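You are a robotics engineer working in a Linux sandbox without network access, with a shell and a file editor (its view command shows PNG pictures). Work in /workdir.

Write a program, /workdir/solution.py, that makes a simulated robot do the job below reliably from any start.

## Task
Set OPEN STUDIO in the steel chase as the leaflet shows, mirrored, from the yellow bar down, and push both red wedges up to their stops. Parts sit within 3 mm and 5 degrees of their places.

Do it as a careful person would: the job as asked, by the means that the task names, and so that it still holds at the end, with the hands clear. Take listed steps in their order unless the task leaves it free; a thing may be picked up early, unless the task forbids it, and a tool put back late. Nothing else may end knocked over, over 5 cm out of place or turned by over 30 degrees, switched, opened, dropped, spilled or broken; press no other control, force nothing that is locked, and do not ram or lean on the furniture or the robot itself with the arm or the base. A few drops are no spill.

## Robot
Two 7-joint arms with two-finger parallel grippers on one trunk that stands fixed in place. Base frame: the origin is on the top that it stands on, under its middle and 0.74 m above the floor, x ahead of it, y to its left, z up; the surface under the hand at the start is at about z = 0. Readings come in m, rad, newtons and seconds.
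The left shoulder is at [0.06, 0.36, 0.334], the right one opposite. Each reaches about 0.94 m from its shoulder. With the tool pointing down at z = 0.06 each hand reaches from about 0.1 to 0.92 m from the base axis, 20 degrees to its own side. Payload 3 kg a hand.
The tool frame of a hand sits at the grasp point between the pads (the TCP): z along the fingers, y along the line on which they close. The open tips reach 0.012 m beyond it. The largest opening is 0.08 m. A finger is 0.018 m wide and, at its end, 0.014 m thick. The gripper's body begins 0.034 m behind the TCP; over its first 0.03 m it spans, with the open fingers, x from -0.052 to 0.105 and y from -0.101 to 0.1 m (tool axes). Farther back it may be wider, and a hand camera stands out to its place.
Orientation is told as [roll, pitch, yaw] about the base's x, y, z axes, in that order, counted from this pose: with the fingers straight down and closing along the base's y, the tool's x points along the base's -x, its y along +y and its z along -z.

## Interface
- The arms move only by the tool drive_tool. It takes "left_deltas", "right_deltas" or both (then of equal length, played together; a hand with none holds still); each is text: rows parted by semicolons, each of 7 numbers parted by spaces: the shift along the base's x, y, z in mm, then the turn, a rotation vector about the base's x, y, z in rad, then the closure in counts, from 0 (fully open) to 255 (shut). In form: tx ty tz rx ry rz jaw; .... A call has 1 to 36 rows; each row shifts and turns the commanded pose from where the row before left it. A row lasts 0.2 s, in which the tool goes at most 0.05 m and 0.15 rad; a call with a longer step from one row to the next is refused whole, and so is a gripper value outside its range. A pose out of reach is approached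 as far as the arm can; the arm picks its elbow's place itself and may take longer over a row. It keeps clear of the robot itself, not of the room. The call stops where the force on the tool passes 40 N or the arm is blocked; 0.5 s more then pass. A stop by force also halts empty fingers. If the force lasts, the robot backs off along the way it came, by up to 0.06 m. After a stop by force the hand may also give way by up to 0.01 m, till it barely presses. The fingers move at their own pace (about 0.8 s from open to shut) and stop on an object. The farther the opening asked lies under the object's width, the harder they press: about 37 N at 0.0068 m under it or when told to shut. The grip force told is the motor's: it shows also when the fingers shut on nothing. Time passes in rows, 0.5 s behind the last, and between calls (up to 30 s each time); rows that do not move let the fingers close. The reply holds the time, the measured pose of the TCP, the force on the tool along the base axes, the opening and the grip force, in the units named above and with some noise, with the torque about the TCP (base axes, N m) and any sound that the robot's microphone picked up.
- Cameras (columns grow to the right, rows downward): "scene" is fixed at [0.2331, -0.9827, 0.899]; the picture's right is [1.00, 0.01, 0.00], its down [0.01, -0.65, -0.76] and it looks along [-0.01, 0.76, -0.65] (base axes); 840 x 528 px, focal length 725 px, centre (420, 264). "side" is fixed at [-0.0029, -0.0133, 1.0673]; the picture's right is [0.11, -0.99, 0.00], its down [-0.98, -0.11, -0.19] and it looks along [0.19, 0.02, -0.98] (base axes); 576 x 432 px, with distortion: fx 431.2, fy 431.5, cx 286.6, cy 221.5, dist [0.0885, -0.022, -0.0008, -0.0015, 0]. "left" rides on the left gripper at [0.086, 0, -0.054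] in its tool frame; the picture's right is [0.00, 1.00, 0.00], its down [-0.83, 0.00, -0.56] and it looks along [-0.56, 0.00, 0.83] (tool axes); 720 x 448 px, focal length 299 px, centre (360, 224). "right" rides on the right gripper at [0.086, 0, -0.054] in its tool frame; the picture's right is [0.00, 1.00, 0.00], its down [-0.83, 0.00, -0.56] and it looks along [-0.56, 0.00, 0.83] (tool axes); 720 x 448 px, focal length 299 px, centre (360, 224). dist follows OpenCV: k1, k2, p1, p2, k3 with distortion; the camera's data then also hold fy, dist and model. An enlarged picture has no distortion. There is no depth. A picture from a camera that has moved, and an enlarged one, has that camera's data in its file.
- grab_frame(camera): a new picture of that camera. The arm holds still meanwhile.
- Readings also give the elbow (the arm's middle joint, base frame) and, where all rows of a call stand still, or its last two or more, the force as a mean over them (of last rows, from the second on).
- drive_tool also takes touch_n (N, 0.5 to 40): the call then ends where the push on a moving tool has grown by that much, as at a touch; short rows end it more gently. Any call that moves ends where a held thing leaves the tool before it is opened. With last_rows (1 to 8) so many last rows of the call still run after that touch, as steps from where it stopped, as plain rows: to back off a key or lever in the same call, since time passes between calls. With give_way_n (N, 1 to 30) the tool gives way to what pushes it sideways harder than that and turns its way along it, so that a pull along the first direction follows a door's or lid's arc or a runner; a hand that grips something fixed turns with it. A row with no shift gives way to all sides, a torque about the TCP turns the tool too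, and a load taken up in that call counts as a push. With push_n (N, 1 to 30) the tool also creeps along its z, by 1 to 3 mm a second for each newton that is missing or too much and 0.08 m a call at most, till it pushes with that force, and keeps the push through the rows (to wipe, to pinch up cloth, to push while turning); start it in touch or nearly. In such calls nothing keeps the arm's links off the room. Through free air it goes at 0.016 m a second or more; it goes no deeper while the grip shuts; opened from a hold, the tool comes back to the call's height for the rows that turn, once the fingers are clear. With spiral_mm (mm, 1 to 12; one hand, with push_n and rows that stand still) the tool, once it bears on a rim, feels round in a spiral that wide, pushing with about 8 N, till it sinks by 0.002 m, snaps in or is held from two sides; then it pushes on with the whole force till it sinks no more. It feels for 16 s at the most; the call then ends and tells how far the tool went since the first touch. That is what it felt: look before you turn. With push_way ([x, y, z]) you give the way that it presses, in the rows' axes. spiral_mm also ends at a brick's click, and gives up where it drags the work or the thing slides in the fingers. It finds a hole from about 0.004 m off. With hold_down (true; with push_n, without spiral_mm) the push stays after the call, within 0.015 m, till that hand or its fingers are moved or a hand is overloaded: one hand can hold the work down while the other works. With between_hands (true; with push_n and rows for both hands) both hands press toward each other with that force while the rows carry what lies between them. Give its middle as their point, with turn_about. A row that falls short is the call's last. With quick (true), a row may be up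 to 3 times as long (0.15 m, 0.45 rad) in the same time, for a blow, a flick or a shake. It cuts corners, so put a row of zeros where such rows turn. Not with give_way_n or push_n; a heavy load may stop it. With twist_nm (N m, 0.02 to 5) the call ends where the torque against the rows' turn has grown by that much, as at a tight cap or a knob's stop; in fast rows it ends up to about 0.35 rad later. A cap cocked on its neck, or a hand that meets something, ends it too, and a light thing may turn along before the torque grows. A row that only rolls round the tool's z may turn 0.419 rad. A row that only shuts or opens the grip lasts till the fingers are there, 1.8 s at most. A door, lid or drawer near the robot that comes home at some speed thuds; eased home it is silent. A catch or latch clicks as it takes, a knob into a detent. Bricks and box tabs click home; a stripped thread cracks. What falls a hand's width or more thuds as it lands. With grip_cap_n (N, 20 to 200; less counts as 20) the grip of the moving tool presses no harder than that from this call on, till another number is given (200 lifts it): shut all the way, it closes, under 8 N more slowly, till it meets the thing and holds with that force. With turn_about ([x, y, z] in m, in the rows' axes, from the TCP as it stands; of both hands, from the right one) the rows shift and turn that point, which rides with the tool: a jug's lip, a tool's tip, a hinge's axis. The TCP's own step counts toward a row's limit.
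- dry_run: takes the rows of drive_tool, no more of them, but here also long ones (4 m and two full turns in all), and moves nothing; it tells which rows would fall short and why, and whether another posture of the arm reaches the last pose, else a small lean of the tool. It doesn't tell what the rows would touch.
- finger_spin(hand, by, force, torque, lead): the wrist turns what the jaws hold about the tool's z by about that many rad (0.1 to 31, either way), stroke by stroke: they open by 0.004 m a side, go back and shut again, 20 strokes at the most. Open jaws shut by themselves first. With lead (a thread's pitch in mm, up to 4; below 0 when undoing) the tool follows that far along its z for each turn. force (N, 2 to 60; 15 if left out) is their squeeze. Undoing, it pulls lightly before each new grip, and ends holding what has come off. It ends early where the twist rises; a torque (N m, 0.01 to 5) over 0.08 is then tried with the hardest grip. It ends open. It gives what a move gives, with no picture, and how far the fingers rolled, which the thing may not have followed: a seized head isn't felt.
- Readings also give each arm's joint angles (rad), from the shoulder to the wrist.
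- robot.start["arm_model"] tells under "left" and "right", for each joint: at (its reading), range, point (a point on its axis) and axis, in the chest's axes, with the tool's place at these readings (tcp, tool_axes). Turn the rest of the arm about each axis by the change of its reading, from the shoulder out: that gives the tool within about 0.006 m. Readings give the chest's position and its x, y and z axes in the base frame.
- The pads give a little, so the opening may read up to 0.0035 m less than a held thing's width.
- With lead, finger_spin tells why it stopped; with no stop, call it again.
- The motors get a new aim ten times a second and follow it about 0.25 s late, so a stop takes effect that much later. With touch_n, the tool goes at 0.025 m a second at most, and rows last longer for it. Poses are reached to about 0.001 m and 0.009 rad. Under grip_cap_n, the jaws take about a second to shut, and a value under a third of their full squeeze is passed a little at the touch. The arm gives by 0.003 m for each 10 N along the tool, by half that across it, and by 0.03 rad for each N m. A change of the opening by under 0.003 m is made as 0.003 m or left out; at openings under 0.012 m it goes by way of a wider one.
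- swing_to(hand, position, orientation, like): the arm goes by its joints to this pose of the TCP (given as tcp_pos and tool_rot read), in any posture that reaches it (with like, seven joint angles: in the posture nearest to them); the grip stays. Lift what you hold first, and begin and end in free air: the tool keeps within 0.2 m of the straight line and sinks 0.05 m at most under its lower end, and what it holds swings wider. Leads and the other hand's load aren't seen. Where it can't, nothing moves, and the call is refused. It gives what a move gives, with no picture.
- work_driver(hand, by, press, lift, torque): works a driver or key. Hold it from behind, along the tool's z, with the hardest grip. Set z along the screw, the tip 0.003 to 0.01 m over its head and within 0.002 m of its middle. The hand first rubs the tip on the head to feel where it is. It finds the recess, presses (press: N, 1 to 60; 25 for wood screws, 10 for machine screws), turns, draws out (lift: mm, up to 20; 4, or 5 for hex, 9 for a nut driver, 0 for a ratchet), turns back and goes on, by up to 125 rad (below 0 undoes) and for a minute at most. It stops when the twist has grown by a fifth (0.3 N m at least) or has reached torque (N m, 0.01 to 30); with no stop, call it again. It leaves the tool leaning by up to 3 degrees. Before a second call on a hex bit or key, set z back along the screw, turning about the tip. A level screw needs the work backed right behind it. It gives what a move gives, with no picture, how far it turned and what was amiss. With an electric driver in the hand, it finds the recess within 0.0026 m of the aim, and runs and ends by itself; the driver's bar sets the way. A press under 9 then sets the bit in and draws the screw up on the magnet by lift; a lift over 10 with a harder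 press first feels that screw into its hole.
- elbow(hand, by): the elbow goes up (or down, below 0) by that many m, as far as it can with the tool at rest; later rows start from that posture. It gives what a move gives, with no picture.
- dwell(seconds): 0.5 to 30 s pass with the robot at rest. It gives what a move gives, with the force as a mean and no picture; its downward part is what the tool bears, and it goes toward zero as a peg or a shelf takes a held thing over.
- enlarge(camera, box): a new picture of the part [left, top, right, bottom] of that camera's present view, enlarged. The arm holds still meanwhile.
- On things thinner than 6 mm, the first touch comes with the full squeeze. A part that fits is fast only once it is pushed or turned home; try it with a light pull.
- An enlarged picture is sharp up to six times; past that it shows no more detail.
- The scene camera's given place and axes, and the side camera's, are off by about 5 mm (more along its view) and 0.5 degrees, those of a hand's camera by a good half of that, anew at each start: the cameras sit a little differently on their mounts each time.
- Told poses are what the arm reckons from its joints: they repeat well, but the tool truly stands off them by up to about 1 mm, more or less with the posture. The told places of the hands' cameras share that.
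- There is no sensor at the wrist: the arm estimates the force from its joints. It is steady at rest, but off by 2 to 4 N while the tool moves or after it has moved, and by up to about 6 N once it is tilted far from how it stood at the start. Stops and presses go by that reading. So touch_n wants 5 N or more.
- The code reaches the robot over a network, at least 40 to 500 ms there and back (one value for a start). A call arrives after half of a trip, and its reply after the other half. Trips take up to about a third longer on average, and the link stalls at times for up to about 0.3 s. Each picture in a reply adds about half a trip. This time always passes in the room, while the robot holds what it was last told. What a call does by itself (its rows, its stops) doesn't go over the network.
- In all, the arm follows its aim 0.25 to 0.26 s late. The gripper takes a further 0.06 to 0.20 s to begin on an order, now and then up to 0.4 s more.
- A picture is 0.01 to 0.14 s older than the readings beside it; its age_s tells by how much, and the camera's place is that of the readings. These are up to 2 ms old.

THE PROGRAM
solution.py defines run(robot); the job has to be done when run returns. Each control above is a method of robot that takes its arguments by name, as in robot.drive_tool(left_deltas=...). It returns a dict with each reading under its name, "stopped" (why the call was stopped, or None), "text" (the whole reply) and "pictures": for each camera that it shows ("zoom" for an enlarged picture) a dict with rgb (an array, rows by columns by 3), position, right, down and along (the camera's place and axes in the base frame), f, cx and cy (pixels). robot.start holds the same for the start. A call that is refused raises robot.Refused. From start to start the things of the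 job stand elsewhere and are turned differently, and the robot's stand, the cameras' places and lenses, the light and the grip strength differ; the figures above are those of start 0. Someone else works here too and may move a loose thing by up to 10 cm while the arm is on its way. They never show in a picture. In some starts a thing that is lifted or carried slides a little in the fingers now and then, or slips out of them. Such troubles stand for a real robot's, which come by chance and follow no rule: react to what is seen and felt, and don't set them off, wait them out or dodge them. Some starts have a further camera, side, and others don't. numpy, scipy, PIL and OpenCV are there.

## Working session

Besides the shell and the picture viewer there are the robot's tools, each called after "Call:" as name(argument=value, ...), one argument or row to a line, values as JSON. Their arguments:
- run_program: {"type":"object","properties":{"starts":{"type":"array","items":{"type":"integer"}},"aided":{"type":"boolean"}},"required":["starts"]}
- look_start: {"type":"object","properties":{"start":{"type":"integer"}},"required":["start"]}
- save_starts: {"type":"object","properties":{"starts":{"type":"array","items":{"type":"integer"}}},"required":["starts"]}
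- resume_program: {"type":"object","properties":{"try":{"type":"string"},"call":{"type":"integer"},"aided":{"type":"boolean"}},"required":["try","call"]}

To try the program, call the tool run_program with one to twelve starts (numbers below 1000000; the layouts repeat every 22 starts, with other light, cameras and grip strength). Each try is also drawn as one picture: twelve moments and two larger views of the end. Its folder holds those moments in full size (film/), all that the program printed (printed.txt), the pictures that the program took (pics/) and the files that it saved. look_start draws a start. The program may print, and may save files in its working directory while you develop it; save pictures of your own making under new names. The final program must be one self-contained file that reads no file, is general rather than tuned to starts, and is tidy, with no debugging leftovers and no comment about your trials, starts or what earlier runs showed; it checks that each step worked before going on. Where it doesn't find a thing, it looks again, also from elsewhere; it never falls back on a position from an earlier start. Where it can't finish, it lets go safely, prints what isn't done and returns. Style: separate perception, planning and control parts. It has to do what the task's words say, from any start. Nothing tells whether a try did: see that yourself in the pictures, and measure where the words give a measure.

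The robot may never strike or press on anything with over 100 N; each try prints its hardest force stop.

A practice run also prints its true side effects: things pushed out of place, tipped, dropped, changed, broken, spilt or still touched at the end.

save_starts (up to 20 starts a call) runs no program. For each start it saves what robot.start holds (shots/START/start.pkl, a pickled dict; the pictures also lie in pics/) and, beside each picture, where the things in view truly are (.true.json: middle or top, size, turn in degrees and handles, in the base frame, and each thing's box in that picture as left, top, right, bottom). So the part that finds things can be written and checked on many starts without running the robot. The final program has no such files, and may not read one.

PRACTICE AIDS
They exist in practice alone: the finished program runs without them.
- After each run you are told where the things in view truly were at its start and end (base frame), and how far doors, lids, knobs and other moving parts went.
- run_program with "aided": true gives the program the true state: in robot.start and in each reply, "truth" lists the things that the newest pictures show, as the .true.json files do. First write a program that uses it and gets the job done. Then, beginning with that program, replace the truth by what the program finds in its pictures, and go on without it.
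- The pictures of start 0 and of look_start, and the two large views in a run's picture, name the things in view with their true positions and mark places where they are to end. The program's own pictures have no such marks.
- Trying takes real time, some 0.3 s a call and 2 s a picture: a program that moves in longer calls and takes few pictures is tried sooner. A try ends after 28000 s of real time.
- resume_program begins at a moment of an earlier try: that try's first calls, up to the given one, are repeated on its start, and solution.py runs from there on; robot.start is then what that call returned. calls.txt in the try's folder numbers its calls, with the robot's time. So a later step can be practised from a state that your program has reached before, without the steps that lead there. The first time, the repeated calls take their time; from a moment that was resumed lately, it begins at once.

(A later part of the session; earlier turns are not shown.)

Call:
run_program(
  starts=[0,1,2,3,4,5,6,7,8,9,10],
)

```text
start 0: the program ran to its end; ended at 38 s after 20 calls; force stops 0; side effects: none; picture: runs/009_start0/film.png
truly, at the start (base frame, m): spacing block middle [0.409, -0.148, 0.021], turned -80.0 degrees; letter o sort middle [0.437, 0.163, 0.024], turned 94.0 degrees; letter p sort middle [0.473, 0.356, 0.02], turned 129.0 degrees; letter e sort middle [0.123, 0.172, 0.012], turned -171.0 degrees; letter n sort middle [0.379, 0.439, 0.018], turned -120.0 degrees; spacing block middle [0.397, -0.068, 0.021], turned -115.0 degrees; letter s sort middle [0.43, 0.051, 0.024], turned -4.0 degrees; letter t sort middle [0.153, 0.269, 0.014], turned 157.0 degrees; letter u sort middle [0.351, 0.197, 0.024], turned -169.0 degrees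; letter d sort middle [0.433, 0.273, 0.024], turned 156.0 degrees; letter i sort middle [0.143, 0.012, 0.012], turned 50.0 degrees; letter o sort middle [0.36, 0.316, 0.024], turned 115.0 degrees; reglet strip middle [0.139, -0.231, 0.008], turned 71.0 degrees; stepped foot stick middle [0.272, -0.18, 0.019], turned -90.0 degrees; quoin wedge middle [0.386, -0.242, 0.023], turned 145.0 degrees; quoin wedge middle [0.323, -0.321, 0.017], turned 72.0 degrees
truly, at the end (base frame, m): spacing block middle [0.409, -0.148, 0.021], turned -80.0 degrees; letter o sort middle [0.437, 0.163, 0.024], turned 94.0 degrees; letter p sort middle [0.473, 0.356, 0.02], turned 129.0 degrees; letter e sort middle [0.123, 0.172, 0.012], turned -171.0 degrees; letter n sort middle [0.379, 0.439, 0.018], turned -120.0 degrees; spacing block middle [0.397, -0.068, 0.021], turned -115.0 degrees; letter s sort middle [0.43, 0.051, 0.024], turned -4.0 degrees; letter t sort middle [0.153, 0.269, 0.014], turned 157.0 degrees; letter u sort middle [0.351, 0.197, 0.024], turned -169.0 degrees; letter d sort middle [0.433, 0.273, 0.024], turned 156.0 degrees; letter i sort middle [0.143, 0.012, 0.012], turned 50.0 degrees; letter o sort middle [0.36, 0.316, 0.024], turned 115.0 degrees; reglet strip middle [0.139, -0.231, 0.008], turned 71.0 degrees; stepped foot stick middle [0.272, -0.18, 0.019], turned -90.0 degrees; quoin wedge middle [0.386, -0.242, 0.023], turned 145.0 degrees; quoin wedge middle [0.323, -0.321, 0.017], turned 72.0 degrees

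start 1: the program ran to its end; ended at 27 s after 20 calls; force stops 0; side effects: none; picture: runs/009_start1/film.png
truly, at the start (base frame, m): spacing block middle [0.331, 0.025, 0.021], turned -127.0 degrees; letter o sort middle [0.285, 0.362, 0.024], turned 179.0 degrees; letter p sort middle [0.469, 0.434, 0.021], turned 86.0 degrees; letter e sort middle [0.13, 0.238, 0.012], turned 103.0 degrees; letter n sort middle [0.317, 0.49, 0.024], turned 179.0 degrees; spacing block middle [0.431, 0.203, 0.021], turned -170.0 degrees; letter s sort middle [0.444, 0.284, 0.024], turned 44.0 degrees; letter t sort middle [0.225, 0.532, 0.02], turned 163.0 degrees; letter u sort middle [0.307, 0.297, 0.024], turned -86.0 degrees; letter d sort middle [0.389, 0.358, 0.024], turned -89.0 degrees; letter i sort middle [0.154, 0.023, 0.006], turned -15.0 degrees; letter o sort middle [0.35, 0.419, 0.024], turned 49.0 degrees; reglet strip middle [0.133, -0.093, 0.008], turned 75.0 degrees; stepped foot stick middle [0.328, -0.194, 0.019], turned 144.0 degrees; quoin wedge middle [0.476, -0.13, 0.018], turned 34.0 degrees; quoin wedge middle [0.442, -0.186, 0.023], turned 107.0 degrees
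truly, at the end (base frame, m): spacing block middle [0.331, 0.025, 0.021], turned -127.0 degrees; letter o sort middle [0.285, 0.362, 0.024], turned 179.0 degrees; letter p sort middle [0.469, 0.434, 0.021], turned 86.0 degrees; letter e sort middle [0.13, 0.238, 0.012], turned 103.0 degrees; letter n sort middle [0.317, 0.49, 0.024], turned 179.0 degrees; spacing block middle [0.431, 0.203, 0.021], turned -170.0 degrees; letter s sort middle [0.444, 0.284, 0.024], turned 44.0 degrees; letter t sort middle [0.225, 0.532, 0.02], turned 163.0 degrees; letter u sort middle [0.307, 0.297, 0.024], turned -86.0 degrees; letter d sort middle [0.389, 0.358, 0.024], turned -89.0 degrees; letter i sort middle [0.154, 0.023, 0.006], turned -15.0 degrees; letter o sort middle [0.35, 0.419, 0.024], turned 49.0 degrees; reglet strip middle [0.133, -0.093, 0.008], turned 75.0 degrees; stepped foot stick middle [0.328, -0.194, 0.019], turned 144.0 degrees; quoin wedge middle [0.476, -0.13, 0.018], turned 34.0 degrees; quoin wedge middle [0.442, -0.186, 0.023], turned 107.0 degrees

start 2: the program ran to its end; ended at 26 s after 20 calls; force stops 0; side effects: none; picture: runs/009_start2/film.png
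truly, at the start (base frame, m): spacing block middle [0.295, 0.033, 0.021], turned -91.0 degrees; letter o sort middle [0.334, 0.371, 0.024], turned -90.0 degrees; letter p sort middle [0.406, 0.415, 0.024], turned -42.0 degrees; letter e sort middle [0.13, 0.15, 0.012], turned -152.0 degrees; letter n sort middle [0.489, 0.412, 0.012], turned -163.0 degrees; spacing block middle [0.456, -0.004, 0.021], turned -151.0 degrees; letter s sort middle [0.484, 0.08, 0.016], turned -21.0 degrees; letter t sort middle [0.196, 0.293, 0.024], turned 154.0 degrees; letter u sort middle [0.477, 0.177, 0.012], turned -5.0 degrees; letter d sort middle [0.442, 0.346, 0.024], turned 83.0 degrees; letter i sort middle [0.159, 0.532, 0.012], turned -76.0 degrees; letter o sort middle [0.315, 0.513, 0.024], turned 100.0 degrees; reglet strip middle [0.159, -0.111, 0.015], turned -109.0 degrees; stepped foot stick middle [0.272, -0.08, 0.019], turned -90.0 degrees; quoin wedge middle [0.324, -0.216, 0.017], turned -113.0 degrees; quoin wedge middle [0.456, -0.075, 0.023], turned -50.0 degrees
truly, at the end (base frame, m): spacing block middle [0.295, 0.033, 0.021], turned -91.0 degrees; letter o sort middle [0.334, 0.371, 0.024], turned -90.0 degrees; letter p sort middle [0.406, 0.415, 0.024], turned -42.0 degrees; letter e sort middle [0.13, 0.15, 0.012], turned -152.0 degrees; letter n sort middle [0.489, 0.412, 0.012], turned -163.0 degrees; spacing block middle [0.456, -0.004, 0.021], turned -151.0 degrees; letter s sort middle [0.484, 0.08, 0.016], turned -21.0 degrees; letter t sort middle [0.196, 0.293, 0.024], turned 154.0 degrees; letter u sort middle [0.477, 0.177, 0.012], turned -5.0 degrees; letter d sort middle [0.442, 0.346, 0.024], turned 83.0 degrees; letter i sort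 middle [0.159, 0.532, 0.012], turned -76.0 degrees; letter o sort middle [0.315, 0.513, 0.024], turned 100.0 degrees; reglet strip middle [0.159, -0.111, 0.015], turned -109.0 degrees; stepped foot stick middle [0.272, -0.08, 0.019], turned -90.0 degrees; quoin wedge middle [0.324, -0.216, 0.017], turned -113.0 degrees; quoin wedge middle [0.456, -0.075, 0.023], turned -50.0 degrees

start 3: the program ran to its end; ended at 30 s after 20 calls; force stops 0; side effects: none; picture: runs/009_start3/film.png
truly, at the start (base frame, m): spacing block middle [0.325, -0.341, 0.021], turned -159.0 degrees; letter o sort middle [0.307, 0.058, 0.024], turned -91.0 degrees; letter p sort middle [0.493, 0.157, 0.013], turned -120.0 degrees; letter e sort middle [0.142, 0.208, 0.012], turned -89.0 degrees; letter n sort middle [0.316, 0.237, 0.019], turned -140.0 degrees; spacing block middle [0.449, -0.214, 0.021], turned -70.0 degrees; letter s sort middle [0.389, -0.003, 0.024], turned -93.0 degrees; letter t sort middle [0.148, 0.016, 0.012], turned 21.0 degrees; letter u sort middle [0.307, -0.003, 0.024], turned -86.0 degrees; letter d sort middle [0.473, -0.023, 0.02], turned 74.0 degrees; letter i sort middle [0.214, 0.081, 0.024], turned 91.0 degrees; letter o sort middle [0.397, 0.098, 0.024], turned 173.0 degrees; reglet strip middle [0.192, -0.276, 0.02], turned 174.0 degrees; stepped foot stick middle [0.272, -0.38, 0.019], turned -90.0 degrees; quoin wedge middle [0.34, -0.405, 0.023], turned -37.0 degrees; quoin wedge middle [0.359, -0.49, 0.023], turned 15.0 degrees
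truly, at the end (base frame, m): spacing block middle [0.325, -0.341, 0.021], turned -159.0 degrees; letter o sort middle [0.307, 0.058, 0.024], turned -91.0 degrees; letter p sort middle [0.493, 0.157, 0.013], turned -120.0 degrees; letter e sort middle [0.142, 0.208, 0.012], turned -89.0 degrees; letter n sort middle [0.316, 0.237, 0.019], turned -140.0 degrees; spacing block middle [0.449, -0.214, 0.021], turned -70.0 degrees; letter s sort middle [0.389, -0.003, 0.024], turned -93.0 degrees; letter t sort middle [0.148, 0.016, 0.012], turned 21.0 degrees; letter u sort middle [0.307, -0.003, 0.024], turned -86.0 degrees; letter d sort middle [0.473, -0.023, 0.02], turned 74.0 degrees; letter i sort middle [0.214, 0.081, 0.024], turned 91.0 degrees; letter o sort middle [0.397, 0.098, 0.024], turned 173.0 degrees; reglet strip middle [0.192, -0.276, 0.02], turned 174.0 degrees; stepped foot stick middle [0.272, -0.38, 0.019], turned -90.0 degrees; quoin wedge middle [0.34, -0.405, 0.023], turned -37.0 degrees; quoin wedge middle [0.359, -0.49, 0.023], turned 15.0 degrees

start 4: the program ran to its end; ended at 28 s after 20 calls; force stops 0; side effects: none; picture: runs/009_start4/film.png
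truly, at the start (base frame, m): spacing block middle [0.345, -0.243, 0.021], turned 22.0 degrees; letter o sort middle [0.307, 0.158, 0.024], turned -91.0 degrees; letter p sort middle [0.389, 0.219, 0.024], turned -94.0 degrees; letter e sort middle [0.117, 0.245, 0.012], turned -112.0 degrees; letter n sort middle [0.315, 0.218, 0.024], turned -64.0 degrees; spacing block middle [0.289, -0.163, 0.021], turned -72.0 degrees; letter s sort middle [0.452, -0.034, 0.024], turned -63.0 degrees; letter t sort middle [0.153, 0.138, 0.017], turned 82.0 degrees; letter u sort middle [0.289, 0.094, 0.024], turned 176.0 degrees; letter d sort middle [0.478, 0.083, 0.012], turned 176.0 degrees; letter i sort middle [0.128, -0.108, 0.012], turned 110.0 degrees; letter o sort middle [0.299, 0.339, 0.017], turned -86.0 degrees; reglet strip middle [0.123, -0.243, 0.015], turned 169.0 degrees; stepped foot stick middle [0.296, -0.324, 0.019], turned 12.0 degrees; quoin wedge middle [0.267, -0.396, 0.023], turned -88.0 degrees; quoin wedge middle [0.416, -0.364, 0.023], turned -2.0 degrees
truly, at the end (base frame, m): spacing block middle [0.345, -0.243, 0.021], turned 22.0 degrees; letter o sort middle [0.307, 0.158, 0.024], turned -91.0 degrees; letter p sort middle [0.389, 0.219, 0.024], turned -94.0 degrees; letter e sort middle [0.117, 0.245, 0.012], turned -112.0 degrees; letter n sort middle [0.315, 0.218, 0.024], turned -64.0 degrees; spacing block middle [0.289, -0.163, 0.021], turned -72.0 degrees; letter s sort middle [0.452, -0.034, 0.024], turned -63.0 degrees; letter t sort middle [0.153, 0.138, 0.017], turned 82.0 degrees; letter u sort middle [0.289, 0.094, 0.024], turned 176.0 degrees; letter d sort middle [0.478, 0.083, 0.012], turned 176.0 degrees; letter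 i sort middle [0.128, -0.108, 0.012], turned 110.0 degrees; letter o sort middle [0.299, 0.339, 0.017], turned -86.0 degrees; reglet strip middle [0.123, -0.243, 0.015], turned 169.0 degrees; stepped foot stick middle [0.296, -0.324, 0.019], turned 12.0 degrees; quoin wedge middle [0.267, -0.396, 0.023], turned -88.0 degrees; quoin wedge middle [0.416, -0.364, 0.023], turned -2.0 degrees

start 5: the program ran to its end; ended at 30 s after 20 calls; force stops 0; side effects: none; picture: runs/009_start5/film.png
truly, at the start (base frame, m): spacing block middle [0.336, -0.167, 0.021], turned 153.0 degrees; letter o sort middle [0.378, 0.157, 0.024], turned 165.0 degrees; letter p sort middle [0.482, 0.261, 0.018], turned -96.0 degrees; letter e sort middle [0.225, 0.157, 0.024], turned -145.0 degrees; letter n sort middle [0.317, 0.293, 0.024], turned -106.0 degrees; spacing block middle [0.438, -0.087, 0.021], turned 82.0 degrees; letter s sort middle [0.471, 0.149, 0.02], turned 46.0 degrees; letter t sort middle [0.149, 0.192, 0.012], turned 73.0 degrees; letter u sort middle [0.432, 0.024, 0.024], turned -34.0 degrees; letter d sort middle [0.409, 0.24, 0.024], turned 22.0 degrees; letter i sort middle [0.152, -0.177, 0.012], turned 113.0 degrees; letter o sort middle [0.454, 0.336, 0.024], turned -27.0 degrees; reglet strip middle [0.215, -0.23, 0.02], turned -90.0 degrees; stepped foot stick middle [0.272, -0.23, 0.019], turned -90.0 degrees; quoin wedge middle [0.327, -0.32, 0.023], turned 3.0 degrees; quoin wedge middle [0.435, -0.279, 0.023], turned -22.0 degrees
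truly, at the end (base frame, m): spacing block middle [0.336, -0.167, 0.021], turned 153.0 degrees; letter o sort middle [0.378, 0.157, 0.024], turned 165.0 degrees; letter p sort middle [0.482, 0.261, 0.018], turned -96.0 degrees; letter e sort middle [0.225, 0.157, 0.024], turned -145.0 degrees; letter n sort middle [0.317, 0.293, 0.024], turned -106.0 degrees; spacing block middle [0.438, -0.087, 0.021], turned 82.0 degrees; letter s sort middle [0.471, 0.149, 0.02], turned 46.0 degrees; letter t sort middle [0.149, 0.192, 0.012], turned 73.0 degrees; letter u sort middle [0.432, 0.024, 0.024], turned -34.0 degrees; letter d sort middle [0.409, 0.24, 0.024], turned 22.0 degrees; letter i sort middle [0.152, -0.177, 0.012], turned 113.0 degrees; letter o sort middle [0.454, 0.336, 0.024], turned -27.0 degrees; reglet strip middle [0.215, -0.23, 0.02], turned -90.0 degrees; stepped foot stick middle [0.272, -0.23, 0.019], turned -90.0 degrees; quoin wedge middle [0.327, -0.32, 0.023], turned 3.0 degrees; quoin wedge middle [0.435, -0.279, 0.023], turned -22.0 degrees

start 6: the program ran to its end; ended at 30 s after 20 calls; force stops 0; side effects: none; picture: runs/009_start6/film.png
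truly, at the start (base frame, m): spacing block middle [0.323, -0.135, 0.021], turned -3.0 degrees; letter o sort middle [0.399, 0.26, 0.024], turned 80.0 degrees; letter p sort middle [0.287, 0.408, 0.024], turned 168.0 degrees; letter e sort middle [0.155, 0.234, 0.012], turned -10.0 degrees; letter n sort middle [0.451, 0.376, 0.024], turned -21.0 degrees; spacing block middle [0.427, -0.08, 0.021], turned 131.0 degrees; letter s sort middle [0.474, 0.111, 0.019], turned 87.0 degrees; letter t sort middle [0.16, 0.16, 0.012], turned -8.0 degrees; letter u sort middle [0.473, 0.182, 0.02], turned 80.0 degrees; letter d sort middle [0.321, 0.189, 0.024], turned 111.0 degrees; letter i sort middle [0.147, 0.032, 0.012], turned 58.0 degrees; letter o sort middle [0.319, 0.337, 0.024], turned 47.0 degrees; reglet strip middle [0.131, -0.096, 0.008], turned 105.0 degrees; stepped foot stick middle [0.272, -0.18, 0.019], turned -90.0 degrees; quoin wedge middle [0.471, -0.217, 0.018], turned -52.0 degrees; quoin wedge middle [0.432, -0.328, 0.014], turned -24.0 degrees
truly, at the end (base frame, m): spacing block middle [0.323, -0.135, 0.021], turned -3.0 degrees; letter o sort middle [0.399, 0.26, 0.024], turned 80.0 degrees; letter p sort middle [0.287, 0.408, 0.024], turned 168.0 degrees; letter e sort middle [0.155, 0.234, 0.012], turned -10.0 degrees; letter n sort middle [0.451, 0.376, 0.024], turned -21.0 degrees; spacing block middle [0.427, -0.08, 0.021], turned 131.0 degrees; letter s sort middle [0.474, 0.111, 0.019], turned 87.0 degrees; letter t sort middle [0.16, 0.16, 0.012], turned -8.0 degrees; letter u sort middle [0.473, 0.182, 0.02], turned 80.0 degrees; letter d sort middle [0.321, 0.189, 0.024], turned 111.0 degrees; letter i sort middle [0.147,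 0.032, 0.012], turned 58.0 degrees; letter o sort middle [0.319, 0.337, 0.024], turned 47.0 degrees; reglet strip middle [0.131, -0.096, 0.008], turned 105.0 degrees; stepped foot stick middle [0.272, -0.18, 0.019], turned -90.0 degrees; quoin wedge middle [0.471, -0.217, 0.018], turned -52.0 degrees; quoin wedge middle [0.432, -0.328, 0.014], turned -24.0 degrees

start 7: the program ran to its end; ended at 37 s after 20 calls; force stops 0; side effects: none; picture: runs/009_start7/film.png
truly, at the start (base frame, m): spacing block middle [0.393, -0.169, 0.021], turned -178.0 degrees; letter o sort middle [0.373, 0.236, 0.024], turned -172.0 degrees; letter p sort middle [0.343, 0.451, 0.013], turned 1.0 degrees; letter e sort middle [0.122, 0.139, 0.012], turned -178.0 degrees; letter n sort middle [0.307, 0.38, 0.024], turned -92.0 degrees; spacing block middle [0.408, -0.084, 0.021], turned -159.0 degrees; letter s sort middle [0.458, 0.238, 0.024], turned -115.0 degrees; letter t sort middle [0.201, 0.427, 0.022], turned -148.0 degrees; letter u sort middle [0.459, 0.026, 0.024], turned -163.0 degrees; letter d sort middle [0.305, 0.193, 0.024], turned 117.0 degrees; letter i sort middle [0.157, 0.254, 0.006], turned 10.0 degrees; letter o sort middle [0.307, 0.319, 0.024], turned -87.0 degrees; reglet strip middle [0.123, -0.111, 0.008], turned 96.0 degrees; stepped foot stick middle [0.272, -0.18, 0.019], turned -90.0 degrees; quoin wedge middle [0.316, -0.268, 0.023], turned 96.0 degrees; quoin wedge middle [0.456, -0.192, 0.023], turned -128.0 degrees
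truly, at the end (base frame, m): spacing block middle [0.393, -0.169, 0.021], turned -178.0 degrees; letter o sort middle [0.373, 0.236, 0.024], turned -172.0 degrees; letter p sort middle [0.343, 0.451, 0.013], turned 1.0 degrees; letter e sort middle [0.122, 0.139, 0.012], turned -178.0 degrees; letter n sort middle [0.307, 0.38, 0.024], turned -92.0 degrees; spacing block middle [0.408, -0.084, 0.021], turned -159.0 degrees; letter s sort middle [0.458, 0.238, 0.024], turned -115.0 degrees; letter t sort middle [0.201, 0.427, 0.022], turned -148.0 degrees; letter u sort middle [0.459, 0.026, 0.024], turned -163.0 degrees; letter d sort middle [0.305, 0.193, 0.024], turned 117.0 degrees; letter i sort middle [0.157, 0.254, 0.006], turned 10.0 degrees; letter o sort middle [0.307, 0.319, 0.024], turned -87.0 degrees; reglet strip middle [0.123, -0.111, 0.008], turned 96.0 degrees; stepped foot stick middle [0.272, -0.18, 0.019], turned -90.0 degrees; quoin wedge middle [0.316, -0.268, 0.023], turned 96.0 degrees; quoin wedge middle [0.456, -0.192, 0.023], turned -128.0 degrees

start 8: the program ran to its end; ended at 27 s after 20 calls; force stops 0; side effects: none; picture: runs/009_start8/film.png
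truly, at the start (base frame, m): spacing block middle [0.451, 0.055, 0.021], turned -5.0 degrees; letter o sort middle [0.323, 0.368, 0.024], turned -37.0 degrees; letter p sort middle [0.389, 0.419, 0.024], turned -94.0 degrees; letter e sort middle [0.129, 0.219, 0.012], turned 148.0 degrees; letter n sort middle [0.489, 0.421, 0.016], turned 164.0 degrees; spacing block middle [0.439, 0.106, 0.021], turned -90.0 degrees; letter s sort middle [0.408, 0.303, 0.024], turned 21.0 degrees; letter t sort middle [0.148, 0.498, 0.012], turned -122.0 degrees; letter u sort middle [0.307, 0.297, 0.024], turned -86.0 degrees; letter d sort middle [0.448, 0.19, 0.024], turned 130.0 degrees; letter i sort middle [0.15, 0.114, 0.012], turned -128.0 degrees; letter o sort middle [0.288, 0.451, 0.024], turned 24.0 degrees; reglet strip middle [0.156, -0.069, 0.008], turned 89.0 degrees; stepped foot stick middle [0.272, -0.08, 0.019], turned -90.0 degrees; quoin wedge middle [0.397, -0.127, 0.023], turned -163.0 degrees; quoin wedge middle [0.389, -0.216, 0.018], turned 142.0 degrees
truly, at the end (base frame, m): spacing block middle [0.451, 0.055, 0.021], turned -5.0 degrees; letter o sort middle [0.323, 0.368, 0.024], turned -37.0 degrees; letter p sort middle [0.389, 0.419, 0.024], turned -94.0 degrees; letter e sort middle [0.129, 0.219, 0.012], turned 148.0 degrees; letter n sort middle [0.489, 0.421, 0.016], turned 164.0 degrees; spacing block middle [0.439, 0.106, 0.021], turned -90.0 degrees; letter s sort middle [0.408, 0.303, 0.024], turned 21.0 degrees; letter t sort middle [0.148, 0.498, 0.012], turned -122.0 degrees; letter u sort middle [0.307, 0.297, 0.024], turned -86.0 degrees; letter d sort middle [0.448, 0.19, 0.024], turned 130.0 degrees; letter i sort middle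 [0.15, 0.114, 0.012], turned -128.0 degrees; letter o sort middle [0.288, 0.451, 0.024], turned 24.0 degrees; reglet strip middle [0.156, -0.069, 0.008], turned 89.0 degrees; stepped foot stick middle [0.272, -0.08, 0.019], turned -90.0 degrees; quoin wedge middle [0.397, -0.127, 0.023], turned -163.0 degrees; quoin wedge middle [0.389, -0.216, 0.018], turned 142.0 degrees

start 9: the program ran to its end; ended at 34 s after 20 calls; force stops 0; side effects: none; picture: runs/009_start9/film.png
truly, at the start (base frame, m): spacing block middle [0.418, -0.151, 0.021], turned -110.0 degrees; letter o sort middle [0.47, 0.047, 0.02], turned -26.0 degrees; letter p sort middle [0.427, 0.312, 0.024], turned -92.0 degrees; letter e sort middle [0.126, 0.194, 0.012], turned -153.0 degrees; letter n sort middle [0.313, 0.44, 0.019], turned -158.0 degrees; spacing block middle [0.483, -0.061, 0.011], turned 78.0 degrees; letter s sort middle [0.472, 0.207, 0.02], turned 135.0 degrees; letter t sort middle [0.23, 0.252, 0.024], turned 85.0 degrees; letter u sort middle [0.303, -0.117, 0.024], turned 82.0 degrees; letter d sort middle [0.359, 0.206, 0.024], turned -86.0 degrees; letter i sort middle [0.155, 0.014, 0.006], turned -146.0 degrees; letter o sort middle [0.307, 0.319, 0.024], turned -87.0 degrees; reglet strip middle [0.159, -0.16, 0.008], turned 81.0 degrees; stepped foot stick middle [0.277, -0.31, 0.016], turned 170.0 degrees; quoin wedge middle [0.351, -0.231, 0.023], turned 62.0 degrees; quoin wedge middle [0.425, -0.312, 0.018], turned 157.0 degrees
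truly, at the end (base frame, m): spacing block middle [0.418, -0.151, 0.021], turned -110.0 degrees; letter o sort middle [0.47, 0.047, 0.02], turned -26.0 degrees; letter p sort middle [0.427, 0.312, 0.024], turned -92.0 degrees; letter e sort middle [0.126, 0.194, 0.012], turned -153.0 degrees; letter n sort middle [0.313, 0.44, 0.019], turned -158.0 degrees; spacing block middle [0.483, -0.061, 0.011], turned 78.0 degrees; letter s sort middle [0.472, 0.207, 0.02], turned 135.0 degrees; letter t sort middle [0.23, 0.252, 0.024], turned 85.0 degrees; letter u sort middle [0.303, -0.117, 0.024], turned 82.0 degrees; letter d sort middle [0.359, 0.206, 0.024], turned -86.0 degrees; letter i sort middle [0.155, 0.014, 0.006], turned -146.0 degrees; letter o sort middle [0.307, 0.319, 0.024], turned -87.0 degrees; reglet strip middle [0.159, -0.16, 0.008], turned 81.0 degrees; stepped foot stick middle [0.277, -0.31, 0.016], turned 170.0 degrees; quoin wedge middle [0.351, -0.231, 0.023], turned 62.0 degrees; quoin wedge middle [0.425, -0.312, 0.018], turned 157.0 degrees

start 10: the program ran to its end; ended at 32 s after 20 calls; force stops 0; side effects: none; picture: runs/009_start10/film.png
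truly, at the start (base frame, m): spacing block middle [0.471, -0.201, 0.017], turned -35.0 degrees; letter o sort middle [0.436, -0.101, 0.024], turned -34.0 degrees; letter p sort middle [0.477, 0.268, 0.018], turned 34.0 degrees; letter e sort middle [0.139, 0.081, 0.012], turned -111.0 degrees; letter n sort middle [0.289, 0.285, 0.024], turned 169.0 degrees; spacing block middle [0.389, -0.162, 0.021], turned 109.0 degrees; letter s sort middle [0.418, 0.146, 0.024], turned -44.0 degrees; letter t sort middle [0.147, 0.281, 0.014], turned 21.0 degrees; letter u sort middle [0.451, 0.002, 0.024], turned 155.0 degrees; letter d sort middle [0.475, 0.1, 0.012], turned 180.0 degrees; letter i sort middle [0.221, 0.136, 0.024], turned 97.0 degrees; letter o sort middle [0.307, 0.219, 0.024], turned -87.0 degrees; reglet strip middle [0.124, -0.174, 0.008], turned -60.0 degrees; stepped foot stick middle [0.272, -0.28, 0.019], turned -90.0 degrees; quoin wedge middle [0.288, -0.415, 0.018], turned 153.0 degrees; quoin wedge middle [0.475, -0.327, 0.017], turned 170.0 degrees
truly, at the end (base frame, m): spacing block middle [0.471, -0.201, 0.017], turned -35.0 degrees; letter o sort middle [0.436, -0.101, 0.024], turned -34.0 degrees; letter p sort middle [0.477, 0.268, 0.018], turned 34.0 degrees; letter e sort middle [0.139, 0.081, 0.012], turned -111.0 degrees; letter n sort middle [0.289, 0.285, 0.024], turned 169.0 degrees; spacing block middle [0.389, -0.162, 0.021], turned 109.0 degrees; letter s sort middle [0.418, 0.146, 0.024], turned -44.0 degrees; letter t sort middle [0.147, 0.281, 0.014], turned 21.0 degrees; letter u sort middle [0.451, 0.002, 0.024], turned 155.0 degrees; letter d sort middle [0.475, 0.1, 0.012], turned 180.0 degrees; letter i sort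 middle [0.221, 0.136, 0.024], turned 97.0 degrees; letter o sort middle [0.307, 0.219, 0.024], turned -87.0 degrees; reglet strip middle [0.124, -0.174, 0.008], turned -60.0 degrees; stepped foot stick middle [0.272, -0.28, 0.019], turned -90.0 degrees; quoin wedge middle [0.288, -0.415, 0.018], turned 153.0 degrees; quoin wedge middle [0.475, -0.327, 0.017], turned 170.0 degrees
```

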